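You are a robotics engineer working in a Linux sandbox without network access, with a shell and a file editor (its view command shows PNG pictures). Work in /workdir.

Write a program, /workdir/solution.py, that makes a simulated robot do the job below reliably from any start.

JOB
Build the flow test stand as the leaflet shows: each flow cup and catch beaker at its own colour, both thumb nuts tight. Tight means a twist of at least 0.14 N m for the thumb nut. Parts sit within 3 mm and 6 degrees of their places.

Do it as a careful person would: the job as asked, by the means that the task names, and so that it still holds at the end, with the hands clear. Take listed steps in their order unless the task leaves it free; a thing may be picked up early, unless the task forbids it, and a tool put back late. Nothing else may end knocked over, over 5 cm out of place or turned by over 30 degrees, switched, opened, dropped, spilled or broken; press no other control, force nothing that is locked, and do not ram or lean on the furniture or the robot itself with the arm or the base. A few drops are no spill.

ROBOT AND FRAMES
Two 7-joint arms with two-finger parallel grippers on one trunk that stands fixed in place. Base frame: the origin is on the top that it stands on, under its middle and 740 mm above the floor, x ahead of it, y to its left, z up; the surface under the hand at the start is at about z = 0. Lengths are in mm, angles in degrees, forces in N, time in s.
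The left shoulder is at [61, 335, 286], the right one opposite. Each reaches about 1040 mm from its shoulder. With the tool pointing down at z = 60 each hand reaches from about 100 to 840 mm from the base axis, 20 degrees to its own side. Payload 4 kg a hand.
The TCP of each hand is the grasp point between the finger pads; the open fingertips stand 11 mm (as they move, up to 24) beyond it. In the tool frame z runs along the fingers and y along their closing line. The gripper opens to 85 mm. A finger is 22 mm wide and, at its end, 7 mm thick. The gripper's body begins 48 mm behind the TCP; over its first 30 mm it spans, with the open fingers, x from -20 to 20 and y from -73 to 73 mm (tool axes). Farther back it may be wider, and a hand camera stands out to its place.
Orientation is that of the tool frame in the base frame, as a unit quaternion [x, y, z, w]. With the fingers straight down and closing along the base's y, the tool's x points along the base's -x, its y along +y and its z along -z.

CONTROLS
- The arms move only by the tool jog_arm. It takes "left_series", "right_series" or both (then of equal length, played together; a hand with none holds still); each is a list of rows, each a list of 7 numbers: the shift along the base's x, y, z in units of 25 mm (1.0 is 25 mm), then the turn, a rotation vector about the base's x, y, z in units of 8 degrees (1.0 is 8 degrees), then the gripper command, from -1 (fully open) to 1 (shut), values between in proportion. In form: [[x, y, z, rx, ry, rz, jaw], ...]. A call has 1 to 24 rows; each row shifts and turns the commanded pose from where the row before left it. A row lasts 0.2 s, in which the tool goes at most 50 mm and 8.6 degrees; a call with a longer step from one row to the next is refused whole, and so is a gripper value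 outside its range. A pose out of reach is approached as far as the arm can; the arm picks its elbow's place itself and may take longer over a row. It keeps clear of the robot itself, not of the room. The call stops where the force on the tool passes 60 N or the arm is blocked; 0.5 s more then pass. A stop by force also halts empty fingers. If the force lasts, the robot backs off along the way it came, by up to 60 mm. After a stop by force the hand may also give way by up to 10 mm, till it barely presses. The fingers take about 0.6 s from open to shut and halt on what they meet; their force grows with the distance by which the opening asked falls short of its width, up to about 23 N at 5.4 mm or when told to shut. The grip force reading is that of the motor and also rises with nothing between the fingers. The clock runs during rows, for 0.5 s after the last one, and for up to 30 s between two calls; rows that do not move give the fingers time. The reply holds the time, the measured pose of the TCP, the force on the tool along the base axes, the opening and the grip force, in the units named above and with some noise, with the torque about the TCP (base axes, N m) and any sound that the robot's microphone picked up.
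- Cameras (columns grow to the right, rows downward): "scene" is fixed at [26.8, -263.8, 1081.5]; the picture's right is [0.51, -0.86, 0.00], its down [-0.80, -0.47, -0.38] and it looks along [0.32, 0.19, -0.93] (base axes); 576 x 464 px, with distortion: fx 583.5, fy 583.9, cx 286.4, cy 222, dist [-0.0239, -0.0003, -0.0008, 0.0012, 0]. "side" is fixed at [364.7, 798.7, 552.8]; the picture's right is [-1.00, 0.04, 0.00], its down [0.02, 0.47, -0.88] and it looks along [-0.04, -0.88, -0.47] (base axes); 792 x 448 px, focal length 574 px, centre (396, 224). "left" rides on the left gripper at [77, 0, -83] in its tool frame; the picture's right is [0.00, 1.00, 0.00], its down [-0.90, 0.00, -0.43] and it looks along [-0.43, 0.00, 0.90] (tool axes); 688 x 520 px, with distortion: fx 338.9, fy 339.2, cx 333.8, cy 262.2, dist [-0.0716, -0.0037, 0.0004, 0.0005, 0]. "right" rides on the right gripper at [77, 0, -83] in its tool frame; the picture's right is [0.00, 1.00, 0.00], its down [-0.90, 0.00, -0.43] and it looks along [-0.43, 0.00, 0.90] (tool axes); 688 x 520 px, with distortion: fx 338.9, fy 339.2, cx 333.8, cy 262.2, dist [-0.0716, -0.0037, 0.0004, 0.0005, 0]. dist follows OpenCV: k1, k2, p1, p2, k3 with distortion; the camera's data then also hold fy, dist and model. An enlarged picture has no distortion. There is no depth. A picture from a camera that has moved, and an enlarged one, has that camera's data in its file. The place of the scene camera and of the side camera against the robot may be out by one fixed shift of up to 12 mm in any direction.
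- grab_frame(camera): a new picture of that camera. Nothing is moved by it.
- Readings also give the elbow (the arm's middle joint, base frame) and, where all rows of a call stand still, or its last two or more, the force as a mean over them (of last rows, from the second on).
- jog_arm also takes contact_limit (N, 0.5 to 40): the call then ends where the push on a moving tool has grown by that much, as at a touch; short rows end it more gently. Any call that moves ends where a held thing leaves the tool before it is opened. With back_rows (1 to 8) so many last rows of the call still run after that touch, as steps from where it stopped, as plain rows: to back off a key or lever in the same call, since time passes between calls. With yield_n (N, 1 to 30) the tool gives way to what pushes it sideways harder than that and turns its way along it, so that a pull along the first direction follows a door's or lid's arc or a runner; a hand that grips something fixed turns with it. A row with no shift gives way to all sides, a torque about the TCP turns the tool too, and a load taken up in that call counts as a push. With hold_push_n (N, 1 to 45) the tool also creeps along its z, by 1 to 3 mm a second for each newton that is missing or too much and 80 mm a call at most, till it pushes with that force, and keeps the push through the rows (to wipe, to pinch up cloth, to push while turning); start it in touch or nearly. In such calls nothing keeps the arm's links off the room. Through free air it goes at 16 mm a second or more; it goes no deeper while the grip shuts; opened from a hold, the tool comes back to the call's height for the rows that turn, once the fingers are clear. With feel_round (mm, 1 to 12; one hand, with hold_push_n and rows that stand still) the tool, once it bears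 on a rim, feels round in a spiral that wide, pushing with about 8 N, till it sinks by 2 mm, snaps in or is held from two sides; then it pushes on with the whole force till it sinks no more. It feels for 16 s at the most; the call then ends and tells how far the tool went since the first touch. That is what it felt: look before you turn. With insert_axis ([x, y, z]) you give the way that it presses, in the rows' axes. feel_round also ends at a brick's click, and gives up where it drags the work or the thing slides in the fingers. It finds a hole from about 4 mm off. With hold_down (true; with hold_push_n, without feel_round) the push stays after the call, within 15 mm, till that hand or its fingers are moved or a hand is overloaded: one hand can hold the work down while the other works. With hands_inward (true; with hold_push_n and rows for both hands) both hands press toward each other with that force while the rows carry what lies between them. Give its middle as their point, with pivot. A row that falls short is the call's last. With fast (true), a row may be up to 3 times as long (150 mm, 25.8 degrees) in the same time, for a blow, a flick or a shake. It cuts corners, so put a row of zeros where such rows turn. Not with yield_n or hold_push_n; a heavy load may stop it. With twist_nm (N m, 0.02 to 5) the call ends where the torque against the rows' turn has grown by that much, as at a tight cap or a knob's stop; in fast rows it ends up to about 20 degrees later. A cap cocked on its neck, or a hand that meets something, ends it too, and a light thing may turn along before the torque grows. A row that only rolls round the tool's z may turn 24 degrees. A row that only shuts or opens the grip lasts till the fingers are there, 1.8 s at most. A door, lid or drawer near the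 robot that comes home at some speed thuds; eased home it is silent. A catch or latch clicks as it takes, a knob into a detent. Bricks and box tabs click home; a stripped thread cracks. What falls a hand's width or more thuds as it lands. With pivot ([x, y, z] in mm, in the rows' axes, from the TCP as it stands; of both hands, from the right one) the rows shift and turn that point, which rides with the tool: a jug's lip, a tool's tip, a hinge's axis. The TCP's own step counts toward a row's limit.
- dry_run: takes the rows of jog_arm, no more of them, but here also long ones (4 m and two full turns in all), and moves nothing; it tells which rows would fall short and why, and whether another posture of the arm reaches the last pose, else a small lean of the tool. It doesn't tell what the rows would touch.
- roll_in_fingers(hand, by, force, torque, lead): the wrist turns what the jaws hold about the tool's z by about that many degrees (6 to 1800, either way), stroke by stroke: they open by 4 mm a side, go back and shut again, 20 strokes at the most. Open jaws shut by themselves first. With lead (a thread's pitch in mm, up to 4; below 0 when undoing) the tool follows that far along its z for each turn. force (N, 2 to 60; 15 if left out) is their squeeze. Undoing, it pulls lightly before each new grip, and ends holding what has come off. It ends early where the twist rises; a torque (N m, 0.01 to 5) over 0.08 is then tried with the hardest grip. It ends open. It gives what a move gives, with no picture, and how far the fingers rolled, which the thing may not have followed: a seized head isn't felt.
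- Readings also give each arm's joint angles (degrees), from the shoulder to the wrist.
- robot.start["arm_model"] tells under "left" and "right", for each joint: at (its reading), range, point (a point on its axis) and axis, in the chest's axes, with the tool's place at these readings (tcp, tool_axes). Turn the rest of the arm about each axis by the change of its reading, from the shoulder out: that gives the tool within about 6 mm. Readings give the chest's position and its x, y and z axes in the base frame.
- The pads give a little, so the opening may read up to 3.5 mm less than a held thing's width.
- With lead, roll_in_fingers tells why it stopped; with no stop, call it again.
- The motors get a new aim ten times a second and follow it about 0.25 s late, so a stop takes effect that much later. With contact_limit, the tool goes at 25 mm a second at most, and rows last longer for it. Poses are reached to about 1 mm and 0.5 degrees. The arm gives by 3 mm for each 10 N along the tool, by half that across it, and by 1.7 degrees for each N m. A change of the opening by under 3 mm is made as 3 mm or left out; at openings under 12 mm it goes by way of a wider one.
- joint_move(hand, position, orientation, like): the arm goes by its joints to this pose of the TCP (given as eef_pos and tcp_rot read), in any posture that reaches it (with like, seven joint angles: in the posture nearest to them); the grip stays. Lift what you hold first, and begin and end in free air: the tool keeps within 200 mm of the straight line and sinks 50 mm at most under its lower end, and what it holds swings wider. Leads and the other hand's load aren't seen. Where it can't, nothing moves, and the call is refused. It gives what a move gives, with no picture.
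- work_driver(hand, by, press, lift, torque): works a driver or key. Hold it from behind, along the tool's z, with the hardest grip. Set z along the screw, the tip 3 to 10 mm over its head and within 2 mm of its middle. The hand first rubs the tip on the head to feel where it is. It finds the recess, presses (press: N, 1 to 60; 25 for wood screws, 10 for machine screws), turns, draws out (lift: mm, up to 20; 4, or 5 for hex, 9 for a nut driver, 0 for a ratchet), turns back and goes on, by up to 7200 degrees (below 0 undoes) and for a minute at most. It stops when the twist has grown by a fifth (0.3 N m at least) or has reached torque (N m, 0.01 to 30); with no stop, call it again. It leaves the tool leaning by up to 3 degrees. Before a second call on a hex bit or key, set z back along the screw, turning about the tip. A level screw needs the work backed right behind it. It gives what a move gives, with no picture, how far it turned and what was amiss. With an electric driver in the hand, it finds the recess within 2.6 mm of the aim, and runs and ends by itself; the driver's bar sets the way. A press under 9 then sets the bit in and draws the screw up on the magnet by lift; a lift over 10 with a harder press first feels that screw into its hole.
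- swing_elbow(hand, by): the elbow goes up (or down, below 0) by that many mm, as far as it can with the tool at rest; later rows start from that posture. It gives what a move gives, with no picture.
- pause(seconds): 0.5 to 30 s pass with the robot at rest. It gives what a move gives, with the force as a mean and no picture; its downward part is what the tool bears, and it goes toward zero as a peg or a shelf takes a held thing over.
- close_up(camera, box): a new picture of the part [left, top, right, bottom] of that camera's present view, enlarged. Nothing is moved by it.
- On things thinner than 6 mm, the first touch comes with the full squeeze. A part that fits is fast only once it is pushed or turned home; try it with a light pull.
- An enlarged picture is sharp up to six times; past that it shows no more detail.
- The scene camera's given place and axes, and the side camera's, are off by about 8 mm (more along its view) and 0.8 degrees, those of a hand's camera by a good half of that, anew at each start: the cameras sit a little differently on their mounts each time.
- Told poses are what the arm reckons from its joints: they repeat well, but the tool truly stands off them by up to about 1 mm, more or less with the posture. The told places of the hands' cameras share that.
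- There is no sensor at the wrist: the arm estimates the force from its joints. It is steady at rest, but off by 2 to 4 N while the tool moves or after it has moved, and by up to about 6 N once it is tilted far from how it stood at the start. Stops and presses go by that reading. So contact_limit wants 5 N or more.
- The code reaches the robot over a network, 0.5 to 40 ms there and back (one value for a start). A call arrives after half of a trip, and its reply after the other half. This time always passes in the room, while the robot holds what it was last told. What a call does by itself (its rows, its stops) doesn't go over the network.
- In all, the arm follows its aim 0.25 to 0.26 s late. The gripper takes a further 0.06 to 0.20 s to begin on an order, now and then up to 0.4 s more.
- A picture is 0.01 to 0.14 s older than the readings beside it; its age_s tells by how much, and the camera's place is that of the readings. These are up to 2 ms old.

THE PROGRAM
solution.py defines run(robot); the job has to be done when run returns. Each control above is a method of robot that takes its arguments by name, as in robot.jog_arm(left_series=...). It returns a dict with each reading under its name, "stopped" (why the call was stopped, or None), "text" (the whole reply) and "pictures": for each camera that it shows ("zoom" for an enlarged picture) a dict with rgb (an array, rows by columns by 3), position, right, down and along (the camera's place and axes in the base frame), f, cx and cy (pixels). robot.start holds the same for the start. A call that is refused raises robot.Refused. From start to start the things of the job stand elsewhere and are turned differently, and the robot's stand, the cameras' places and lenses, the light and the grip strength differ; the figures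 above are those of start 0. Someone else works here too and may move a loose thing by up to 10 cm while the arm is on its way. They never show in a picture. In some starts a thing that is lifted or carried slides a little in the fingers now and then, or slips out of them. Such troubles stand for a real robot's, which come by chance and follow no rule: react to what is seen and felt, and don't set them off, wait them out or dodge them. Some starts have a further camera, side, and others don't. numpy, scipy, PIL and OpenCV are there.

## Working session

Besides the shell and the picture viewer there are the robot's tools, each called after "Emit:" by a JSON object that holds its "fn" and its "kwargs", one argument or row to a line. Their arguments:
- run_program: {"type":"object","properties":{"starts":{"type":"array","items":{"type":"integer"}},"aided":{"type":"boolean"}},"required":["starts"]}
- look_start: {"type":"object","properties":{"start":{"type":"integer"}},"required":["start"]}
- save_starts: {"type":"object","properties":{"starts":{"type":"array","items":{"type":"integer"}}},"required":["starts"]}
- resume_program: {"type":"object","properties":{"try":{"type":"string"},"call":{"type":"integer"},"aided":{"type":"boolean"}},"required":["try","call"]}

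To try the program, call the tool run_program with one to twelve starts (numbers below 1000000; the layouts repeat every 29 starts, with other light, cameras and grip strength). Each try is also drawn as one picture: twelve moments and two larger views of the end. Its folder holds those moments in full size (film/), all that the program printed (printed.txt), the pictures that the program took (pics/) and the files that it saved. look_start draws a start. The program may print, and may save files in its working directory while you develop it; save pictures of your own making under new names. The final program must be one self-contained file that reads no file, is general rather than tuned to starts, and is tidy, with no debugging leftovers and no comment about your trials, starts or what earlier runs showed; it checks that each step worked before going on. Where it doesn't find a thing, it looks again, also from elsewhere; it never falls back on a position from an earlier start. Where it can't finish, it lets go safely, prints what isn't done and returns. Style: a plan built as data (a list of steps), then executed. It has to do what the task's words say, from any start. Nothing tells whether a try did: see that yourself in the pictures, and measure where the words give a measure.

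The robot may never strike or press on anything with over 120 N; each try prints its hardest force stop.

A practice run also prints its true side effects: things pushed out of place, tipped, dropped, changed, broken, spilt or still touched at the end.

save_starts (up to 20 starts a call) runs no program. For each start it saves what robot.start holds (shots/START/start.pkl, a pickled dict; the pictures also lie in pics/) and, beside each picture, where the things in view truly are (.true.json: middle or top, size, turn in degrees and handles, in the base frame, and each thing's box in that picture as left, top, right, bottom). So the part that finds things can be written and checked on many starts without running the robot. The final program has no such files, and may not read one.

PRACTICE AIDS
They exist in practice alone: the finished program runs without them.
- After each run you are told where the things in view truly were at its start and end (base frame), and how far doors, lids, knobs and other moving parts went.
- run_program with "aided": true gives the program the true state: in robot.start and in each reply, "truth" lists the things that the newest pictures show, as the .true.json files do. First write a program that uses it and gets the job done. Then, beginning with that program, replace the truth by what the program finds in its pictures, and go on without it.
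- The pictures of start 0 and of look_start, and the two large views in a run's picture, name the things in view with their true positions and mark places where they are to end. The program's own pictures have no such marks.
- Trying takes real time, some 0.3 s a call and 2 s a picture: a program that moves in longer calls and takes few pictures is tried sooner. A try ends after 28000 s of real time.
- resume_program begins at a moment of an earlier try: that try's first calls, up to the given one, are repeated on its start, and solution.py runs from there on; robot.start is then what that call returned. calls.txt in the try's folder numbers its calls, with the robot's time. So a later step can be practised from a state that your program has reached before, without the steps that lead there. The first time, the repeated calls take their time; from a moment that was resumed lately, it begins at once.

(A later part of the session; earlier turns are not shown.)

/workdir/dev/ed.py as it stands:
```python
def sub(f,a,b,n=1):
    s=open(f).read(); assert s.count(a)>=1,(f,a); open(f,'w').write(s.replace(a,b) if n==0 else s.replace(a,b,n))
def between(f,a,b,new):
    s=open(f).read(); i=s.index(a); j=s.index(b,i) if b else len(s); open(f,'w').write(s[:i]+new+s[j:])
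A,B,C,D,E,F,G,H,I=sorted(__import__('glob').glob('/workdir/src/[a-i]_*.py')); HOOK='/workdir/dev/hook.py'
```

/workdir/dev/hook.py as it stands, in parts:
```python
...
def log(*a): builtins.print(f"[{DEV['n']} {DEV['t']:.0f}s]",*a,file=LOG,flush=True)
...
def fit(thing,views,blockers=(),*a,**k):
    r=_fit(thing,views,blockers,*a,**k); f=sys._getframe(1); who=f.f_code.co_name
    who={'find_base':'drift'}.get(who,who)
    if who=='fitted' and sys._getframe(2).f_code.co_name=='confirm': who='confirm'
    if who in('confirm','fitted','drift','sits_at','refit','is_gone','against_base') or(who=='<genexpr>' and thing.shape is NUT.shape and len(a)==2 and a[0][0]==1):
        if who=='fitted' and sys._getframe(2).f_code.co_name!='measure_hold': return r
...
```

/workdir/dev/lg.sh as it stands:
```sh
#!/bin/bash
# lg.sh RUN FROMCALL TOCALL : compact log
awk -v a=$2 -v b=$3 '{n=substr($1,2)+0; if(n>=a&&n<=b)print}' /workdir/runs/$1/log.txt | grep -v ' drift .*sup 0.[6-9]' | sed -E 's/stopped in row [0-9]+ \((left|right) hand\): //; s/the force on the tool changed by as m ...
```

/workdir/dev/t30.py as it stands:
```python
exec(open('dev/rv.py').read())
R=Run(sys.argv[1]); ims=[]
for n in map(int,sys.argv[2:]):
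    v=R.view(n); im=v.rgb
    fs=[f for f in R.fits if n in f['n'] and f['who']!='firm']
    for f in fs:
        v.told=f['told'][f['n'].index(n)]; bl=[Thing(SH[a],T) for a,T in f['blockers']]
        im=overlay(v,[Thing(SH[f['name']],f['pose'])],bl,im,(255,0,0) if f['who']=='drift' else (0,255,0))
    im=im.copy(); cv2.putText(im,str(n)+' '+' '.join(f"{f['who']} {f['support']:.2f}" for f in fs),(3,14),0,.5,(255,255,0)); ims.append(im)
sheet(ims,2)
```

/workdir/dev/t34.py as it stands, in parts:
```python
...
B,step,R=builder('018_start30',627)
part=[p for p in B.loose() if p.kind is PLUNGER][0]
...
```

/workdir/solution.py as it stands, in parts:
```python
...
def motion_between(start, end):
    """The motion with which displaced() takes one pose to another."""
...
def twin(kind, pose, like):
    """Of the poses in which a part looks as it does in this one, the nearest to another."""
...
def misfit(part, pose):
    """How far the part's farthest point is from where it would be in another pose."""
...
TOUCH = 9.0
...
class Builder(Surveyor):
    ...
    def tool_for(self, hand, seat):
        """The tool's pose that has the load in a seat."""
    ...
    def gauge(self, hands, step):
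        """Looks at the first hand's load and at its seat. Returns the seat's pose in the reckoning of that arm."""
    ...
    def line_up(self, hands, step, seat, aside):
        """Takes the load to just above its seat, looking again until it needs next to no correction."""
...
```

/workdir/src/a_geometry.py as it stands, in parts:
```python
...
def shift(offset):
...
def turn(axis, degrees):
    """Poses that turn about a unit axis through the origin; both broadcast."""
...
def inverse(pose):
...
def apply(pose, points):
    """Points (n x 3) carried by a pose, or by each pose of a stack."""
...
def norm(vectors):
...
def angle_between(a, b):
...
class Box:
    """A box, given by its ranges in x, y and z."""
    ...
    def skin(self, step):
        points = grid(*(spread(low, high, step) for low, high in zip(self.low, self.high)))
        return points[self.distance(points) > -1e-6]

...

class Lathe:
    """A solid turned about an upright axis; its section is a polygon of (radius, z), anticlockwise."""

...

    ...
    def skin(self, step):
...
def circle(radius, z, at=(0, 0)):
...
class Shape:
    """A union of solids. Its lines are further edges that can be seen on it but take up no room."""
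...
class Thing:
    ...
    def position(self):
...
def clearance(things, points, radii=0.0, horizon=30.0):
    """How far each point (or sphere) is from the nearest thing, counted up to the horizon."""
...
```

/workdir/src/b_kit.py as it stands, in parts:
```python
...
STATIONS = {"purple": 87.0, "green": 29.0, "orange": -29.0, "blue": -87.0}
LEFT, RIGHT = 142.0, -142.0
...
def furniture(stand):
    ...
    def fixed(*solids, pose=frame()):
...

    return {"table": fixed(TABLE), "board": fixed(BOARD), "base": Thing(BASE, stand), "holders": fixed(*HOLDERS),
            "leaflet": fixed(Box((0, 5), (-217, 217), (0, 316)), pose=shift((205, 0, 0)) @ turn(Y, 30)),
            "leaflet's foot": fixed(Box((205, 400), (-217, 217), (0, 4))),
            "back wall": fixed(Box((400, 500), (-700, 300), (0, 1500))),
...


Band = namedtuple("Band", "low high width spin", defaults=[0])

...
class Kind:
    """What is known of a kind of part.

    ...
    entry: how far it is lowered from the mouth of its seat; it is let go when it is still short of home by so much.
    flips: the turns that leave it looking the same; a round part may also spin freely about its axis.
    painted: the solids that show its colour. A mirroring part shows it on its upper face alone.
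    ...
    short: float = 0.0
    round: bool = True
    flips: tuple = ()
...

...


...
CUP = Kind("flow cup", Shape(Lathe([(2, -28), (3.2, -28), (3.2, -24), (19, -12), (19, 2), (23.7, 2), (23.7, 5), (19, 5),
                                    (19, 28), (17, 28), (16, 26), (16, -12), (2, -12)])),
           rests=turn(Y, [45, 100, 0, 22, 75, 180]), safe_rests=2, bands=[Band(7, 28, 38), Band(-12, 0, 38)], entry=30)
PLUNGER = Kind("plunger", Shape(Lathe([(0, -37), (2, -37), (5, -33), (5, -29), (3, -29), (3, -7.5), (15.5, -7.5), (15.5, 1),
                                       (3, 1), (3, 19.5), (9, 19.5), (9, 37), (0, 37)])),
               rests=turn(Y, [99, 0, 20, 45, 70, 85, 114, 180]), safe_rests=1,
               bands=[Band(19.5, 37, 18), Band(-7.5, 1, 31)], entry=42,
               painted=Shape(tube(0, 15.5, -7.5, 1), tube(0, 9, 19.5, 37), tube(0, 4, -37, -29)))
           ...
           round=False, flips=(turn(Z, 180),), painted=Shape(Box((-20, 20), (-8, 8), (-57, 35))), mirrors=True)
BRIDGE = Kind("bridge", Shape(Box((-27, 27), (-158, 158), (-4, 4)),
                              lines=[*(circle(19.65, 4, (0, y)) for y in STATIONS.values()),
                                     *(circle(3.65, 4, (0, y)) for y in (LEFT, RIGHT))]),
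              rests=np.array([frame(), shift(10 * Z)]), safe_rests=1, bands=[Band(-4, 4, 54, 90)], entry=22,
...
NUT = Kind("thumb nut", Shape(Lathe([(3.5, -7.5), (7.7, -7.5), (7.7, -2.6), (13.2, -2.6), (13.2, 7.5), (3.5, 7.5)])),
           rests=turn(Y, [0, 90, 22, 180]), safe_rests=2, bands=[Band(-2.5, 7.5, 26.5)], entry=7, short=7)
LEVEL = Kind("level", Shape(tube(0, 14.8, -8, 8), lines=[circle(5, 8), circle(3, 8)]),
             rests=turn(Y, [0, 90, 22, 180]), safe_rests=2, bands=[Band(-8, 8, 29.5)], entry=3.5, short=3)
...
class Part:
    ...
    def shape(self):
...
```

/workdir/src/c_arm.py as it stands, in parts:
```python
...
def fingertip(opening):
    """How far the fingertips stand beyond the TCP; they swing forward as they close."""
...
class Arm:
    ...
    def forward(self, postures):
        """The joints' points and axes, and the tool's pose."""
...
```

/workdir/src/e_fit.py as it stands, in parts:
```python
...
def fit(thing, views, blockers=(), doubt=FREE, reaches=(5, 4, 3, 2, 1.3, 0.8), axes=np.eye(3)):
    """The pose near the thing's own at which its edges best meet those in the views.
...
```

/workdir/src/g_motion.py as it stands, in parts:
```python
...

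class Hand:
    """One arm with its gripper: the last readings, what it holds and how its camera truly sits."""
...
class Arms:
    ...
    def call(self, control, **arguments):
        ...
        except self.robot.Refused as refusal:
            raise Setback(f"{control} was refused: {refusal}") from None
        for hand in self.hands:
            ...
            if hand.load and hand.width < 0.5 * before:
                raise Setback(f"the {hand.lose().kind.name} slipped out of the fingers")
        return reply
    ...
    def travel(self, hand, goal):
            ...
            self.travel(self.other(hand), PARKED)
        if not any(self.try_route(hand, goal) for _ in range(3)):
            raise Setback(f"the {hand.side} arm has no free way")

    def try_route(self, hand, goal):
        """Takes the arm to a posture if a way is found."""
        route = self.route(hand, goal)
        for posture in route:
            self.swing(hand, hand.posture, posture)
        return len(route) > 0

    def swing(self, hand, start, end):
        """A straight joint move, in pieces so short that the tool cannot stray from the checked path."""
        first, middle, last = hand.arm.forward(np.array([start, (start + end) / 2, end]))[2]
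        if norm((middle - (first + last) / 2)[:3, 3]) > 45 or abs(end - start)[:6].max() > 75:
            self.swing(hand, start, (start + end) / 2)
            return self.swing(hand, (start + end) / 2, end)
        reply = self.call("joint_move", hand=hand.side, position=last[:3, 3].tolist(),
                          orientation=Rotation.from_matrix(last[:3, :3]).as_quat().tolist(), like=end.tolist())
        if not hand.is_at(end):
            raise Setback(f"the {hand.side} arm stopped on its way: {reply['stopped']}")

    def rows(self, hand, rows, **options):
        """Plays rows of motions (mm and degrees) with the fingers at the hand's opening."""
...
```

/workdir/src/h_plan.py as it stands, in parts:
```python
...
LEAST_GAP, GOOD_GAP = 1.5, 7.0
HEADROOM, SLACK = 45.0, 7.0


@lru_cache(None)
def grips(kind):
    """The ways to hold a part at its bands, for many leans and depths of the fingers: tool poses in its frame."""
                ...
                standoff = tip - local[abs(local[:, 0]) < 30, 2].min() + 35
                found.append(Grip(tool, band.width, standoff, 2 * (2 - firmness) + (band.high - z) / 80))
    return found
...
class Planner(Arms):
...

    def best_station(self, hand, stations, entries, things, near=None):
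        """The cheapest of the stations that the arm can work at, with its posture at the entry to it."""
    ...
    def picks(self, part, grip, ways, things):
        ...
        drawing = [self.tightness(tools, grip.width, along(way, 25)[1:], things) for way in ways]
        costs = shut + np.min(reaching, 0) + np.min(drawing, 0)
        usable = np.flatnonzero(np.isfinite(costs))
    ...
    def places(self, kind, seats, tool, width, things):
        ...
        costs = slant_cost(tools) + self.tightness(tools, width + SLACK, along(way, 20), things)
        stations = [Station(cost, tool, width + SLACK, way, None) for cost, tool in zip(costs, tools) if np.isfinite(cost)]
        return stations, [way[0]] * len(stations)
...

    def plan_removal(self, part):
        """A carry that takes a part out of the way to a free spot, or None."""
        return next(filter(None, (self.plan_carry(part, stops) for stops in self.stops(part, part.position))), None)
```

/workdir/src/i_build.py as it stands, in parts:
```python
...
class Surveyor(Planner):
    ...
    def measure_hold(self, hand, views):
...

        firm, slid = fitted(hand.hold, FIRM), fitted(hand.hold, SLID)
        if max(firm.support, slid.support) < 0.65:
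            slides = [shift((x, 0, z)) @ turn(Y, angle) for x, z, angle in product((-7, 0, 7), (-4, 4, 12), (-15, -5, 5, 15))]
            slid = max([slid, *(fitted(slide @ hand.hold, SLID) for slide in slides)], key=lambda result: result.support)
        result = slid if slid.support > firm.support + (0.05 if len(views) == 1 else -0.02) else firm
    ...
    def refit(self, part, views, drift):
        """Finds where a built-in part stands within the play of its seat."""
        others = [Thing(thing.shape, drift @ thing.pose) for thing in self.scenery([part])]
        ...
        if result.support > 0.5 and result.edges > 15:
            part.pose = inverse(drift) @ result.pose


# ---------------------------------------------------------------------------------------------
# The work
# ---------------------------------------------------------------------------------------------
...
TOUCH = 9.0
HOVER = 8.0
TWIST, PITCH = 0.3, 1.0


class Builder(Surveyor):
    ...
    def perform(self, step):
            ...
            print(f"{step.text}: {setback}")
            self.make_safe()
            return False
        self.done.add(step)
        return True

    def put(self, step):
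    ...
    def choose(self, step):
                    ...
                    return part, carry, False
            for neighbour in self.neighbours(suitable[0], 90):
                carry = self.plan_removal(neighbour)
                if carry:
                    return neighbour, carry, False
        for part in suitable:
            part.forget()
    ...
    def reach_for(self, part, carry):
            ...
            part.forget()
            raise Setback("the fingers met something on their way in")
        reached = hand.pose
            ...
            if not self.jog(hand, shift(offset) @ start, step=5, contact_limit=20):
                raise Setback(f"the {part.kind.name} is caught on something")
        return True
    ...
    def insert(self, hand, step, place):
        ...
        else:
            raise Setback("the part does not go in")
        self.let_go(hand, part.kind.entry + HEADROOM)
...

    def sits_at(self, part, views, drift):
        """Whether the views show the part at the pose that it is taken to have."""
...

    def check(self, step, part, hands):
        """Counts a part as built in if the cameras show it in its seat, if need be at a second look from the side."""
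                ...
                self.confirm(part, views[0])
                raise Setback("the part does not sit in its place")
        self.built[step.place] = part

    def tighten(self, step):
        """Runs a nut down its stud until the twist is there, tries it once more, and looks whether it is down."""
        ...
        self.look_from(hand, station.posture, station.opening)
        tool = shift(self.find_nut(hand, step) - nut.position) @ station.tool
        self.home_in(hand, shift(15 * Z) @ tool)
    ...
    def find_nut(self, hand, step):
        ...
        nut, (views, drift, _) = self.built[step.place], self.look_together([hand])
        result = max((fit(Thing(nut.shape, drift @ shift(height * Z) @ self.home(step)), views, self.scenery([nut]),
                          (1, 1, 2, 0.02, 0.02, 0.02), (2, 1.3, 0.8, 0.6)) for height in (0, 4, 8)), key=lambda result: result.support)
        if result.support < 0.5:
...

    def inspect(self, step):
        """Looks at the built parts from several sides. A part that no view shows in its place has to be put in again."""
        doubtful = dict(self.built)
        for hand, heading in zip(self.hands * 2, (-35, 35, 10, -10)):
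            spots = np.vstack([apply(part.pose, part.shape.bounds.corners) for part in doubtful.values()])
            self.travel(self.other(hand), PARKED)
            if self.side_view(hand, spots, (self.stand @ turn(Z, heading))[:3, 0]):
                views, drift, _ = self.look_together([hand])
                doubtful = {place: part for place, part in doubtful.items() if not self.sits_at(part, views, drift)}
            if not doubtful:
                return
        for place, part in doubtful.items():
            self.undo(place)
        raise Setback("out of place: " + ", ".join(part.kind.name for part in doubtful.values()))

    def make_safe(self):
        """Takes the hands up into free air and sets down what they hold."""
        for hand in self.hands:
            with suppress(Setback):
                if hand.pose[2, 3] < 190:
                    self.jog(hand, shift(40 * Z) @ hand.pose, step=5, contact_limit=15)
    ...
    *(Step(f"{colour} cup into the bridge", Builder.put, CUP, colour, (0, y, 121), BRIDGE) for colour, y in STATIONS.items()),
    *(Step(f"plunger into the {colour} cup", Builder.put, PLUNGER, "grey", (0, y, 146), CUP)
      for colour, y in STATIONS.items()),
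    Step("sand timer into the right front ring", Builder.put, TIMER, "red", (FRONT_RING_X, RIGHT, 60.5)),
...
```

```bash
cd /workdir && cp -r src src_018 && python3 - <<'E'
exec(open('dev/ed.py').read())
# bridge with holes
sub(A,'''class Lathe:''','''class Drilled(Box):
    """A box with upright round holes along its y axis, given as (y, radius)."""

    def __init__(self, x, y, z, holes):
        super().__init__(x, y, z)
        self.holes = holes

    def distance(self, points):
        hollows = [radius - np.hypot(points[..., 0], points[..., 1] - y) for y, radius in self.holes]
        return np.max([super().distance(points), *hollows], 0)


class Lathe:''')
sub(A,'''        return points[self.distance(points) > -1e-6]''','''        return points[((points == self.low) | (points == self.high)).any(1) & (self.distance(points) < 1e-6)]''')
sub(B,'''BRIDGE = Kind("bridge", Shape(Box((-27, 27), (-158, 158), (-4, 4)),
                              lines=[*(circle(19.65, 4, (0, y)) for y in STATIONS.values()),
                                     *(circle(3.65, 4, (0, y)) for y in (LEFT, RIGHT))]),''','''BRIDGE_HOLES = [*((y, 19.65) for y in STATIONS.values()), (LEFT, 3.65), (RIGHT, 3.65)]
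BRIDGE = Kind("bridge", Shape(Drilled((-27, 27), (-158, 158), (-4, 4), BRIDGE_HOLES),
                              lines=[circle(radius, 4, (0, y)) for y, radius in BRIDGE_HOLES]),''')
sub(B,'''fixed(Box((0, 5), (-217, 217), (0, 316)), pose=shift((205, 0, 0)) @ turn(Y, 30)),''','''fixed(Box((0, 4), (-211, 211), (-3, 310)), pose=shift((203, 0, 5)) @ turn(Y, 30)),''')
sub(B,'''fixed(Box((205, 400), (-217, 217), (0, 4)))''','''fixed(Box((203, 400), (-211, 211), (0, 4)))''')
sub(B,'''Band = namedtuple("Band", "low high width spin", defaults=[0])''','''Band = namedtuple("Band", "low high width spin cost", defaults=[0, 0])''')
sub(B,'''bands=[Band(19.5, 37, 18), Band(-7.5, 1, 31)], entry=42,''','''bands=[Band(19.5, 37, 18), Band(-7.5, 1, 31), Band(-34.5, -29, 10, cost=1.5)], entry=42,''')
sub(B,'lines=[circle(5, 8), circle(3, 8)]','lines=[circle(5.6, 8), circle(3.4, 8)]')
sub(H,'2 * (2 - firmness) + (band.high - z) / 80','2 * (2 - firmness) + (band.high - z) / 80 + band.cost')
# blindness
sub(H,'''    def best_station(self''','''    def blindness(self, tools, things, standoff=0.0):
        """What it costs that things block the camera's view of the place to grip, from so far back."""
        line = np.linspace(self.hands[0].told_camera[:3, 3] - standoff * Z, 10 * Z, 12)[:-4]
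        return 3.0 * (clearance(things, apply(tools, line), 0, 8).min(1) < 8)

    def best_station(self''')
sub(H,'''        costs = shut + np.min(reaching, 0) + np.min(drawing, 0)''','''        costs = shut + np.min(reaching, 0) + np.min(drawing, 0) + self.blindness(tools, things, grip.standoff)''')
sub(H,'''        stations = [Station(cost, tool, width + SLACK''','''        costs += sum(self.blindness(shift(height * Z) @ tools, things) for height in (0, kind.entry + HOVER)) / 2
        stations = [Station(cost, tool, width + SLACK''')
sub(H,'HEADROOM, SLACK = 45.0, 7.0','HEADROOM, HOVER, SLACK = 45.0, 8.0, 7.0')
sub(I,'HOVER = 8.0\n','')
# removal only where it helps
between(H,'    def plan_removal(self, part):',None,'''    def plan_removal(self, part):
        """A carry that takes a part out of the way to a free spot, or None."""
        return next(filter(None, (self.plan_carry(part, stops) for stops in self.stops(part, part.position))), None)

    def hinders(self, neighbours, part):
        """Whether a part that is hard to get at could be taken away if these neighbours were gone."""
        parts, self.parts = self.parts, [other for other in self.parts if other not in neighbours]
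        carry, self.parts = self.plan_removal(part), parts
        return carry is not None
''')
sub(I,'''            for neighbour in self.neighbours(suitable[0], 90):
                carry = self.plan_removal(neighbour)
                if carry:
                    return neighbour, carry, False
''','''            neighbours = self.neighbours(suitable[0], 90)
            for count in range(1, len(neighbours) + 1) if neighbours and self.hinders(neighbours, suitable[0]) else ():
                carry = self.hinders(neighbours[:count], suitable[0]) and self.plan_removal(neighbours[count - 1])
                if carry:
                    return neighbours[count - 1], carry, False
''')
# routes
between(G,'    def try_route(self','    def rows(self','''    def try_route(self, hand, goal):
        """Takes the arm to a posture if a way is found and the arm keeps to it."""
        route = self.route(hand, goal)
        return len(route) > 0 and all(self.swing(hand, hand.posture, posture) for posture in route)

    def swing(self, hand, start, end):
        """A straight joint move, in pieces so short that the tool cannot stray. Tells whether it ended as meant."""
        first, middle, last = hand.arm.forward(np.array([start, (start + end) / 2, end]))[2]
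        if norm((middle - (first + last) / 2)[:3, 3]) > 45 or abs(end - start)[:6].max() > 75:
            return self.swing(hand, start, (start + end) / 2) and self.swing(hand, (start + end) / 2, end)
        with suppress(Refusal):
            reply = self.call("joint_move", hand=hand.side, position=last[:3, 3].tolist(),
                              orientation=Rotation.from_matrix(last[:3, :3]).as_quat().tolist(), like=end.tolist())
            if reply["stopped"] and not hand.is_at(end):
                raise Mishap(f"the {hand.side} arm stopped on its way: {reply['stopped']}")
        return hand.is_at(end)

''')
sub(G,'for _ in range(3)):\n            raise Setback(f"the {hand.side} arm has no free way")','for _ in range(5)):\n            raise Setback(f"the {hand.side} arm has no free way")')
sub(G,'''class Hand:''','''class Refusal(Setback):
    """The robot has turned a call down."""


class Mishap(Setback):
    """Something was dropped or bumped, so what is built may have been disturbed."""


class Hand:''')
sub(G,'raise Setback(f"{control} was refused','raise Refusal(f"{control} was refused')
sub(G,'raise Setback(f"the {hand.lose()','raise Mishap(f"the {hand.lose()')
sub(I,'raise Setback("the fingers met something','raise Mishap("the fingers met something')
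sub(I,'raise Setback(f"the {part.kind.name} is caught','raise Mishap(f"the {part.kind.name} is caught')
sub(I,'raise Setback("the part does not go in")','raise Mishap("the part does not go in")')
sub(I,'''            self.make_safe()
            return False''','''            self.make_safe()
            if isinstance(setback, Mishap):
                with suppress(Setback):
                    self.inspect(step)
            return False''')
# hidden load
sub(I,'''        firm, slid = fitted(hand.hold, FIRM), fitted(hand.hold, SLID)
''','''        firm, slid = fitted(hand.hold, FIRM), fitted(hand.hold, SLID)
        if firm.edges < 20:
            return
''')
sub(I,'''        """Finds where a built-in part stands within the play of its seat."""''','''        """Finds where a built-in part stands within the play of its seat."""''')
sub(I,'''            part.pose = inverse(drift) @ result.pose

''','''            part.pose = inverse(drift) @ result.pose
        elif result.support < 0.3 and result.edges > 60:
            raise Mishap(f"the {part.kind.name} is not to be seen in its place")

''')
between(I,'    def sits_at(self','    def check(self','''    def locate(self, part, views, drift):
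        """Fits a part that is taken to sit in its place. The pose found is in the reckoning of the views."""
        others = [Thing(thing.shape, drift @ thing.pose) for thing in self.scenery([part])]
        return fit(Thing(part.shape, drift @ part.pose), views, others, (2, 2, 2, 3, 3, 3), (3, 2, 1.3, 0.8, 0.6))

    def sits_at(self, part, views, drift):
        """Whether the views show the part at the pose that it is taken to have; None if they do not show that place."""
        result, pose = self.locate(part, views, drift), drift @ part.pose
        close = norm((result.pose - pose)[:3, 3]) < 3 and unlikeness(part.kind, result.pose, pose) < part.kind.play
        return bool(result.support > 0.45 and close) if result.edges > 20 else None

''')
sub(B,'''    flips: the turns''','''    play: by how much it may lean when it has been let go in its seat.
    flips: the turns''')
sub(B,'''    round: bool = True''','''    play: float = 5.0
    round: bool = True''')
sub(B,'Band(-34.5, -29, 10, cost=1.5)], entry=42,','Band(-34.5, -29, 10, cost=1.5)], entry=42, play=10,')
sub(I,'''                raise Setback("the part does not sit in its place")''','''                raise Mishap("the part does not sit in its place")''')
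between(I,'    def tighten(self','        tool = shift(self.find_nut','''    def hover_over(self, part, depth, closing=None):
        """Takes a hand over a built-in part, to grip its top so deep; if a direction is given, to close along it."""
        band = part.kind.bands[0]
        grip = shift((band.high - depth + fingertip(band.width)) * Z) @ DOWN
        stations, entries = self.places(part.kind, part.pose[None], grip, band.width + 10, self.scenery([part]))
        stations = [station for station in stations if closing is None or abs(station.tool[:3, 1] @ closing) > 0.95]
        options = [(hand, self.best_station(hand, stations, entries, self.obstacles(hand, [part]), hand.posture))
                   for hand in self.hands]
        if not any(station for _, station in options):
            raise Setback(f"there is no room over the {part.kind.name}")
        hand, station = min((pair for pair in options if pair[1]), key=lambda pair: pair[1].cost + 2 * pair[0].is_at(PARKED))
        self.travel(hand, station.posture)
        self.grip(hand, station.opening)
        return hand, station

    def straighten(self, step):
        """Looks at a plunger from two sides. Where it leans, a pinch on its knob stands it upright."""
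        plunger, upright = self.built[step.place], 0
        for closing in [*self.stand[:3, :2].T] * 3:
            hand, station = self.hover_over(plunger, 15, closing)
            self.rows(hand, [np.zeros(6)] * 2)
            views, drift, _ = self.look_together([hand])
            if not self.sits_at(plunger, views, drift):
                raise Mishap("the plunger is not in its cup")
            lean = 90 - angle_between(self.locate(plunger, views, drift).pose[:3, 2], hand.pose[:3, 1] * [1, 1, 0])
            upright += 1 if abs(lean) < MOST_LEAN else -upright
            if upright == 2:
                return
            if not upright:
                self.home_in(hand, shift(20 * Z) @ drift @ station.tool)
                self.jog(hand, drift @ station.tool, step=5, contact_limit=7)
                self.grip(hand, 0)
                self.let_go(hand, HEADROOM)

    def tighten(self, step):
        """Runs a nut down its stud until the twist is there, tries it once more, and looks whether it is down."""
        nut = self.built[step.place]
        hand, station = self.hover_over(nut, 6.5)
        self.rows(hand, [np.zeros(6)] * 2)
''')
sub(I,'TWIST, PITCH = 0.3, 1.0','TWIST, PITCH = 0.3, 1.0\nMOST_LEAN = 2.5')
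sub(I,'''        result = max((fit(Thing(nut.shape, drift @ shift(height * Z) @ self.home(step)), views, self.scenery([nut]),
                          (1, 1, 2, 0.02, 0.02, 0.02), (2, 1.3, 0.8, 0.6)) for height in (0, 4, 8)), key=lambda result: result.support)''',
'''        fits = [fit(Thing(nut.shape, drift @ shift(height * Z) @ self.home(step)), views, self.scenery([nut]),
                    (1, 1, 2, 0.02, 0.02, 0.02), (2, 1.3, 0.8, 0.6)) for height in (0, 4, 8)]
        result = max(fits, key=lambda result: result.support - 0.01 * abs(result.pose[2, 3] - nut.position[2]))''')
between(I,'    def inspect(self','    def make_safe','''    def inspect(self, step):
        """Looks at the built parts from several sides. One that is seen not to be in its place has to be put in again."""
        doubts = Counter(dict.fromkeys(self.built.values(), 0))
        for hand, heading in zip(self.hands * 2, (-35, 35, 10, -10)):
            if doubts:
                spots = np.vstack([apply(part.pose, part.shape.bounds.corners) for part in doubts])
                self.travel(self.other(hand), PARKED)
                if self.side_view(hand, spots, (self.stand @ turn(Z, heading))[:3, 0]):
                    views, drift, _ = self.look_together([hand])
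                    verdicts = {part: self.sits_at(part, views, drift) for part in doubts}
                    doubts = {part: doubts[part] + (sits is False) for part, sits in verdicts.items() if not sits}
        sound = [part for part in self.built.values() if doubts.get(part, 0) < 2]
        astray = {place: part for place, part in self.built.items()
                  if part not in sound and not any(rests_on(other, part) for other in sound)}
        for place in astray:
            self.undo(place)
        if astray:
            raise Setback("out of place: " + ", ".join(part.kind.name for part in astray.values()))

''')
sub(I,"doubts = Counter(dict.fromkeys(self.built.values(), 0))","doubts = dict.fromkeys(self.built.values(), 0)")
sub(F,'''@lru_cache(None)
def convex(''','''def rests_on(upper, lower):
    return upper.position[2] > lower.position[2] and clearance([lower], apply(upper.pose, upper.shape.skin(3))).min() < 1


@lru_cache(None)
def convex(''')
sub(I,'''    *(Step(f"plunger into the {colour} cup", Builder.put, PLUNGER, "grey", (0, y, 146), CUP)
      for colour, y in STATIONS.items()),''','''    *(Step(f"plunger {text} the {colour} cup", action, PLUNGER, "grey", (0, y, 146), CUP)
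      for colour, y in STATIONS.items() for text, action in (("into", Builder.put), ("upright in", Builder.straighten))),''')
sub(HOOK,"who={'find_base':'drift'}.get(who,who)","who={'find_base':'drift','locate':'sits_at'}.get(who,who)")
sub(HOOK,"(who=='<genexpr>' and thing.shape is NUT.shape","(who in('<genexpr>','<listcomp>','find_nut') and thing.shape is NUT.shape")
E
python3 dev/t34.py | tail -8; python3 dev/t33.py 018_start33 286 | cut -c1-200 | head -5; grep -n 'STEP right leg' runs/018_start33/log.txt | head -3;  grep 'found' runs/018_start33/log.txt | cut -c1-200 | tail -3
```

```text
0.901823055755005 85 [[ -0.05  -0.01  -1.  ]
 [168.49  50.44   8.9 ]]
[[127 140 163 182 189 188 189 192 192 191 192 190 191 191 190 189 190 191 191 190 185 160 123 133 166 194 209 223 231 234 234 233 232 232 231 231 229 222 209 194 175 141 112 130 161 179
  180 178 178 177 177 177 177 177 177 178 179 179 176 174 173 170 160 146 136]
 [106 127 159 186 198 201 208 215 219 220 221 219 220 220 220 219 218 220 220 219 211 184 144 154 188 214 226 234 237 237 235 235 234 233 233 232 233 230 223 212 196 163 133 151 185 205
  207 206 205 204 205 204 204 204 203 204 203 200 194 187 179 169 149 123 105]
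 [ 47  43  47  49  46  44  50  59  64  65  66  65  65  65  65  64  64  65  67  69  71  59  31  42  71  98 124 153 175 187 191 191 189 189 189 186 178 161 132 104  80  50  25  37  58  67
   63  60  59  58  57  57  57  57  58  59  58  54  47  39  39  44  48  50  50]]
135:[272 550s] ==== STEP right leg into its socket rss 250 cpu 64
137:[273 564s] ==== STEP right leg into its socket rss 250 cpu 76
140:[286 599s] ==== STEP right leg into its socket rss 250 cpu 91
[382 881s] found 4v 3s gr leg [261, -208, 12] t88 s1.08
[394 915s] found 4v 3s gr leg [261, -208, 12] t87 s1.09
[406 949s] found 4v 3s gr leg [261, -208, 11] t87 s1.10
```

```bash
cd /workdir && python3 - <<'E'
exec(open('dev/ed.py').read())
sub(I,'''                self.grip(hand, 0)
                self.let_go(hand, HEADROOM)

''','''                self.grip(hand, 0)
                self.let_go(hand, HEADROOM)
        if abs(lean) > 2 * MOST_LEAN:
            raise Setback("the plunger does not stay upright")

''')
E
cat > dev/e8.py <<'E'
def _insert(self,hand,step,place):
    part,hands=hand.load,[hand]; self.travel(hand,place.posture); seat=self.gauge(hands,step)
    self.jog(hand, shift((step.kind.entry + HOVER + 5) * Z) @ self.tool_for(hand, seat))
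    spots = apply(seat, part.shape.bounds.corners)
    if self.side_view(self.other(hand), np.vstack([spots, spots + step.kind.entry * Z]), hand.pose[:3, 1]): hands.append(self.other(hand))
    seat=self.gauge(hands,step); push=dict(hold_push_n=TOUCH,insert_axis=[0,0,-1]); zero=np.zeros(6)
    for aside,how in [((0,1.5),'zig'),((0,-1.5),'zig'),((1.3,0),'zig'),((0,1.5),'feel'),((-1.3,-1),'zig'),((0,-1.5),'feel'),((1,2.5),'zig'),((-1.3,0),'feel'),((0,0),'zig'),((0,0),'zig')]:
        seat=self.line_up(hands,step,seat,aside); hover=hand.pose; h=self.lower(hand,seat); tr=[round(h,1)]
        if h>2 and how=='feel':
            r=self.rows(hand,[zero]*2,feel_round=3,**push); tr+=[round(part.position[2]-seat[2,3],1),(r['stopped'] or '')[:70]]
        if how=='zig':
            for dy in(-2,4.5,-6,7):
                if part.position[2]-seat[2,3]<2: break
                r=self.rows(hand,[np.array([0,dy/3,0,0,0,0])]*3+[zero]*3,**push); tr+=[(part.position-seat[:3,3]).round(1).tolist(),r[hand.side+'_force'],(r['stopped'] or '')[:50]]
        seat=self.gauge(hands,step); log('EXP',aside,how,tr,'misfit',round(misfit(part,seat),1),motion_between(twin(step.kind,seat,part.pose),part.pose).round(1))
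        self.jog(hand, shift((hover[2, 3] + 5 - hand.pose[2, 3]) * Z) @ hand.pose, step=5)
    self.done=set(self.plan); seat=self.line_up(hands,step,seat,(0,0)); self.lower(hand,seat); self.let_go(hand,60)
Builder.insert=_insert
E
python3 build.py dev/hook.py dev/e8.py; cat build.py; python3 -c "import ast;ast.parse(open('solution.py').read())"
```

```text
"""python3 build.py [dev files...]: concatenates src/*.py (and the dev files) into solution.py"""
import glob,sys
open('solution.py','w').write(''.join(open(f).read() for f in sorted(glob.glob('src/*.py'))+sys.argv[1:]))
```

Emit:
{"fn": "run_program", "kwargs": {
  "starts": [2,19,36]
}}

```text
start 2: the program ran to its end; ended at 432 s after 230 calls; force stops 0; side effects: none; picture: runs/019_start2/film.png
truly, at the start (base frame, mm): stand leg middle [358.0, -387.0, 66.0], turned -96.0 degrees; stand leg middle [474.0, -409.0, 66.0], turned 80.0 degrees; cup bridge middle [443.0, -40.0, 23.0], turned -90.0 degrees; catch beaker middle [376.0, -294.0, 30.0], turned 88.0 degrees; flow cup middle [247.0, 228.0, 37.0], turned 102.0 degrees; cup plunger middle [131.0, 164.0, 37.0], turned -65.0 degrees; catch beaker middle [175.0, -291.0, 30.0], turned -47.0 degrees; flow cup middle [408.0, 240.0, 31.0], turned -180.0 degrees; cup plunger middle [225.0, 289.0, 47.0], turned -98.0 degrees; catch beaker middle [437.0, -275.0, 30.0], turned -90.0 degrees; flow cup middle [139.0, 264.0, 28.0], turned 65.0 degrees; cup plunger middle [455.0, 311.0, 24.0], turned -105.0 degrees; catch beaker middle [248.0, -277.0, 30.0], turned 162.0 degrees; flow cup middle [361.0, 195.0, 39.0], turned -90.0 degrees; cup plunger middle [312.0, 374.0, 24.0], turned -64.0 degrees; ruled plate middle [323.0,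 -430.0, 44.0], turned 0.0 degrees
truly, at the end (base frame, mm): stand leg middle [358.0, -387.0, 66.0], turned -96.0 degrees; stand leg middle [474.0, -409.0, 66.0], turned 80.0 degrees; cup bridge middle [443.0, -40.0, 23.0], turned -90.0 degrees; catch beaker middle [376.0, -294.0, 30.0], turned 88.0 degrees; flow cup middle [247.0, 228.0, 37.0], turned 102.0 degrees; cup plunger middle [131.0, 164.0, 37.0], turned -65.0 degrees; catch beaker middle [175.0, -291.0, 30.0], turned -47.0 degrees; flow cup middle [408.0, 240.0, 31.0], turned -180.0 degrees; cup plunger middle [268.0, 310.0, 24.0], turned -41.0 degrees; catch beaker middle [437.0, -275.0, 30.0], turned -90.0 degrees; flow cup middle [139.0, 264.0, 28.0], turned 65.0 degrees; cup plunger middle [455.0, 311.0, 24.0], turned -105.0 degrees; catch beaker middle [248.0, -277.0, 30.0], turned 162.0 degrees; flow cup middle [361.0, 195.0, 39.0], turned -90.0 degrees; cup plunger middle [312.0, 374.0, 24.0], turned -64.0 degrees; ruled plate middle [343.0, -39.0, 58.0], turned 90.0 degrees
The stand is built.

start 19: the program ran to its end; ended at 334 s after 203 calls; force stops 0; side effects: none; picture: runs/019_start19/film.png
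truly, at the start (base frame, mm): stand leg middle [391.0, -425.0, 66.0], turned -91.0 degrees; stand leg middle [452.0, -335.0, 66.0], turned -111.0 degrees; cup bridge middle [493.0, 10.0, 23.0], turned -90.0 degrees; catch beaker middle [384.0, -216.0, 30.0], turned 140.0 degrees; flow cup middle [335.0, 245.0, 39.0], turned -90.0 degrees; cup plunger middle [183.0, 391.0, 37.0], turned -66.0 degrees; catch beaker middle [155.0, -169.0, 18.0], turned -79.0 degrees; flow cup middle [487.0, 245.0, 39.0], turned -90.0 degrees; cup plunger middle [260.0, 213.0, 49.0], turned -162.0 degrees; catch beaker middle [504.0, -244.0, 30.0], turned -1.0 degrees; flow cup middle [149.0, 217.0, 28.0], turned -173.0 degrees; cup plunger middle [385.0, 470.0, 15.0], turned -150.0 degrees; catch beaker middle [295.0, -197.0, 30.0], turned 54.0 degrees; flow cup middle [411.0, 245.0, 39.0], turned -90.0 degrees; cup plunger middle [498.0, 422.0, 24.0], turned 97.0 degrees; ruled plate middle [373.0, -380.0, 44.0], turned 0.0 degrees
truly, at the end (base frame, mm): stand leg middle [391.0, -425.0, 66.0], turned -91.0 degrees; stand leg middle [452.0, -335.0, 66.0], turned -111.0 degrees; cup bridge middle [493.0, 10.0, 23.0], turned -90.0 degrees; catch beaker middle [384.0, -216.0, 30.0], turned 140.0 degrees; flow cup middle [335.0, 245.0, 39.0], turned -90.0 degrees; cup plunger middle [183.0, 391.0, 37.0], turned -66.0 degrees; catch beaker middle [155.0, -169.0, 18.0], turned -79.0 degrees; flow cup middle [487.0, 245.0, 39.0], turned -90.0 degrees; cup plunger middle [260.0, 212.0, 48.0], turned -163.0 degrees; catch beaker middle [504.0, -244.0, 30.0], turned -1.0 degrees; flow cup middle [149.0, 217.0, 28.0], turned -173.0 degrees; cup plunger middle [385.0, 470.0, 15.0],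 turned -150.0 degrees; catch beaker middle [295.0, -197.0, 30.0], turned 54.0 degrees; flow cup middle [411.0, 245.0, 39.0], turned -90.0 degrees; cup plunger middle [498.0, 422.0, 24.0], turned 97.0 degrees; ruled plate middle [393.0, 9.0, 66.0], turned 90.0 degrees
The stand is built.

start 36: the program ran to its end; ended at 589 s after 207 calls; force stops 0; side effects: none; picture: runs/019_start36/film.png
truly, at the start (base frame, mm): stand leg middle [290.0, -469.0, 66.0], turned -176.0 degrees; stand leg middle [334.0, -465.0, 66.0], turned 43.0 degrees; cup bridge middle [443.0, -40.0, 23.0], turned -90.0 degrees; catch beaker middle [369.0, -293.0, 30.0], turned -91.0 degrees; flow cup middle [285.0, 195.0, 39.0], turned -90.0 degrees; cup plunger middle [194.0, 344.0, 24.0], turned 88.0 degrees; catch beaker middle [188.0, -348.0, 30.0], turned 12.0 degrees; flow cup middle [437.0, 195.0, 39.0], turned -90.0 degrees; cup plunger middle [244.0, 275.0, 24.0], turned -151.0 degrees; catch beaker middle [461.0, -301.0, 30.0], turned 32.0 degrees; flow cup middle [209.0, 195.0, 39.0], turned -90.0 degrees; cup plunger middle [433.0, 344.0, 24.0], turned 34.0 degrees; catch beaker middle [266.0, -287.0, 30.0], turned 21.0 degrees; flow cup middle [361.0, 195.0, 39.0], turned -90.0 degrees; cup plunger middle [350.0, 379.0, 23.0], turned 165.0 degrees; ruled plate middle [323.0, -430.0, 44.0], turned 0.0 degrees
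truly, at the end (base frame, mm): stand leg middle [290.0, -469.0, 66.0], turned -176.0 degrees; stand leg middle [334.0, -465.0, 66.0], turned 43.0 degrees; cup bridge middle [443.0, -40.0, 23.0], turned -90.0 degrees; catch beaker middle [369.0, -293.0, 30.0], turned -91.0 degrees; flow cup middle [285.0, 195.0, 39.0], turned -90.0 degrees; cup plunger middle [194.0, 344.0, 24.0], turned 88.0 degrees; catch beaker middle [188.0, -348.0, 30.0], turned 12.0 degrees; flow cup middle [437.0, 195.0, 39.0], turned -90.0 degrees; cup plunger middle [244.0, 275.0, 24.0], turned -151.0 degrees; catch beaker middle [461.0, -301.0, 30.0], turned 32.0 degrees; flow cup middle [209.0, 195.0, 39.0], turned -90.0 degrees; cup plunger middle [433.0, 344.0, 24.0], turned 34.0 degrees; catch beaker middle [266.0, -287.0, 30.0], turned 21.0 degrees; flow cup middle [361.0, 195.0, 39.0], turned -90.0 degrees; cup plunger middle [350.0, 379.0, 23.0], turned 165.0 degrees; ruled plate middle [323.0, -430.0, 44.0], turned 0.0 degrees
ruled plate into its slots: no grip on the part has room
ruled plate into its slots: no grip on the part has room
ruled plate into its slots: no grip on the part has room
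ruled plate into its slots: no grip on the part has room
ruled plate into its slots: no grip on the part has room
ruled plate into its slots: no grip on the part has room
ruled plate into its slots: no grip on the part has room
ruled plate into its slots: no grip on the part has room
ruled plate into its slots: no grip on the part has room
ruled plate into its slots: no grip on the part has room
ruled plate into its slots: no grip on the part has room
ruled plate into its slots: no grip on the part has room
Not done: ruled plate into its slots; purple beaker into its ring; green beaker into its ring; orange beaker i
```

```bash
cd /workdir; grep -h EXP runs/019_start2/log.txt runs/019_start19/log.txt | sed 's/np.float64//g' | cut -c1-330; grep -E 'found|PRINT' runs/019_start36/log.txt | head -6 | cut -c1-700
```

```text
[110 260s] EXP (0, 1.5) zig [(8.1), [0.5, 1.4, 7.9], [-1.0, 3.1, 8.0], '', [0.5, 3.5, 8.2], [-1.1, -2.0, 9.0], '', [0.7, -0.1, 7.9], [0.0, 3.5, 9.3], '', [0.6, 3.5, 8.1], [0.0, -1.6, 9.6], ''] misfit 18.0 [ 0.7  5.4  9.   4.2 -0.   0.1]
[122 274s] EXP (0, -1.5) zig [(8.8), [0.2, -0.7, 8.1], [-0.5, 2.3, 8.6], '', [0.1, 0.9, 7.8], [0.6, -1.3, 8.6], '', [0.2, -1.6, 8.2], [2.5, 4.4, 9.8], '', [0.2, 2.0, 7.9], [1.6, 0.2, 8.3], ''] misfit 13.7 [ 0.4  0.2  9.1 -2.6 -0.1  0. ]
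[137 288s] EXP (1.3, 0) zig [(0.6)] misfit 1.4 [ 0.8  0.2  0.9  0.   0.3 -0. ]
[148 314s] EXP (0, 1.5) feel [(14.6), (8.0), ''] misfit 19.4 [ 0.2  4.9  8.7  5.1 -0.6 -0.4]
[159 324s] EXP (-1.3, -1) zig [(16.2), [-0.2, -1.2, 0.4], [1.1, 4.0, 8.2], ''] misfit 1.4 [-0.3 -1.1  0.6  0.1 -0.  -0. ]
[168 341s] EXP (0, -1.5) feel [(7.8), (-0.3), 'stopped in row 2 (right hand): it sank and bears again, or is held fro'] misfit 5.2 [-0.2  0.7  1.8  1.8 -1.   0.1]
[183 357s] EXP (1, 2.5) zig [(8.7), [1.1, 2.7, 8.2], [-1.4, 2.6, 9.0], '', [0.9, 5.6, 8.3], [0.3, -1.0, 7.4], '', [0.9, 0.8, 8.0], [-1.1, 3.6, 9.2], '', [1.0, 4.6, 8.0], [0.1, -2.3, 8.5], ''] misfit 18.5 [0.8 6.3 9.  4.2 0.1 0.1]
[193 382s] EXP (-1.3, 0) feel [(12.3), (8.0), ''] misfit 18.8 [-0.3  3.9  8.5  5.1 -0.8 -0.2]
[203 392s] EXP (0, 0) zig [(0.6)] misfit 1.0 [-0.1 -0.2  0.6 -0.2  0.3  0.1]
[214 404s] EXP (0, 0) zig [(0.3)] misfit 0.6 [ 0.   0.3  0.5 -0.   0.3 -0. ]
[94 210s] EXP (0, 1.5) zig [(0.4)] misfit 2.1 [0.4 1.2 1.  0.3 0.  0.1]
[108 227s] EXP (0, -1.5) zig [(7.9), [0.7, -1.2, 7.8], [-1.4, -0.3, 10.0], '', [0.9, 1.5, 7.7], [-0.4, -2.8, 7.5], '', [0.5, -1.0, 7.9], [0.8, 4.1, 8.7], '', [0.5, 2.2, 7.9], [-0.5, -2.7, 8.4], ''] misfit 10.8 [ 1.   0.1 -2.5 -4.5 -0.   0. ]
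[118 239s] EXP (1.3, 0) zig [(3.5), [1.0, -0.8, -1.1], [0.4, 1.5, 4.7], ''] misfit 8.1 [ 0.6 -2.9 -1.2 -3.   0.3  0.1]
[127 248s] EXP (0, 1.5) feel [(-1.2)] misfit 2.3 [-0.1  1.6 -1.1 -0.2 -0.5  0.2]
[135 256s] EXP (-1.3, -1) zig [(1.8)] misfit 5.9 [-0.2 -0.8  1.9 -2.1 -0.3 -0.1]
[145 266s] EXP (0, -1.5) feel [(0.3)] misfit 7.1 [ 0.1 -2.8  0.6 -2.8 -0.1 -0.1]
[153 273s] EXP (1, 2.5) zig [(1.9)] misfit 8.0 [1.4 4.3 2.3 2.  0.6 0.1]
[165 286s] EXP (-1.3, 0) feel [(1.2)] misfit 6.0 [-0.5 -0.7  1.8 -2.2 -0.7 -0. ]
[175 296s] EXP (0, 0) zig [(2.0)] misfit 6.2 [ 0.5 -1.   2.1 -2.1  0.2  0.1]
[185 307s] EXP (0, 0) zig [(1.6)] misfit 5.9 [ 0.3  0.6  1.9 -2.1  0.3 -0.2]
[72 159s] found 18v 34s gr plat [25, -390, 44] t0 s0.98 | pu beak [71, -253, 30] t0 s1.07 | gr beak [-110, -308, 30] t0 s0.95 | or beak [163, -261, 30] t0 s0.98 | bl beak [-32, -247, 30] t0 s0.99 | gr leg [36, -425, 66] t0 s1.01 | gr leg [-8, -429, 66] t0 s1.00 | gr brid [145, 0, 23] t0 s1.35 | br nut [-102, -422, 17] t0 s1.17 | br nut [-20, -326, 17] t0 s1.16 | pu cup [-13, 235, 39] t0 s1.02 | gr cup [139, 235, 39] t0 s0.95 | or cup [-89, 235, 39] t0 s1.01 | bl cup [63, 236, 39] t0 s1.05 | gr plun [-105, 384, 25] t100 s1.15 | gr plun [52, 419, 24] t103 s1.14 | gr plun [134, 385, 24] t99 s1.12 | gr plun [-54, 314, 25] t98 s1.11 | re time [42, 358, 47] t0 s1.15 | li leve [-267, 270, 8] t0 s1.
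[72 159s] PRINT ruled plate into its slots: no grip on the part has room
[85 217s] found 4v 2s gr plat [26, -390, 44] t0 s1.04
[85 217s] PRINT ruled plate into its slots: no grip on the part has room
[97 253s] found 4v 2s gr plat [25, -390, 44] t0 s1.07
[97 253s] PRINT ruled plate into its slots: no grip on the part has room
```

```bash
cd /workdir && bash dev/lg.sh 019_start19 100 130 150 | grep -E 'firm|slid|lowered|gauge' | head -24; python3 dev/t30.py 019_start19 107 108 184 185
```

```text
[102 220s] lowered 7.9 off [0.27 -1.82]
[108 227s] firm plate 2v sup 0.54 n 387 [-0. -0.2 0. 0. -0. -0.]
[108 227s] slid plate 2v sup 0.62 n 379 [-2.2 -0.1 -1. 0.1 -1.2 -0.2]
[108 227s] gauge misfit 10.8 [1. 0.1 -2.5 -4.5 -0. 0.]
[113 233s] firm plate 2v sup 0.73 n 483 [0. 0.2 -0. 0.1 0. -0.1]
[113 233s] slid plate 2v sup 0.73 n 483 [0.1 0.2 -0.1 0.1 0.1 -0.1]
[113 233s] gauge misfit 24.1 [1.6 -0.2 23.7 0.2 0.2 0.3]
[115 237s] lowered 3.5 off [0.67 -0.05]
[118 239s] firm plate 2v sup 0.52 n 380 [-0. -0.2 0. 0. -0. -0.1]
[118 239s] slid plate 2v sup 0.74 n 356 [-2.2 -0.2 0.1 0.2 -2.7 -0.1]
[118 239s] gauge misfit 8.1 [0.6 -2.9 -1.2 -3. 0.3 0.1]
[122 242s] firm plate 2v sup 0.70 n 482 [0. 0.1 -0. -0.1 0. 0.1]
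[122 242s] slid plate 2v sup 0.72 n 481 [0. 0.1 -0.8 -0.1 -0.7 0.1]
[122 242s] gauge misfit 24.5 [-0.3 1.6 23.5 -0.6 -0. 0.]
[125 248s] lowered -1.2 off [-0.31 1.39]
[127 248s] firm plate 2v sup 0.85 n 355 [0. 0.2 -0. -0.2 -0. -0.1]
[127 248s] slid plate 2v sup 0.85 n 354 [0.2 0.2 -0. -0.2 -0.1 -0.1]
[127 248s] gauge misfit 2.3 [-0.1 1.6 -1.1 -0.2 -0.5 0.2]
```

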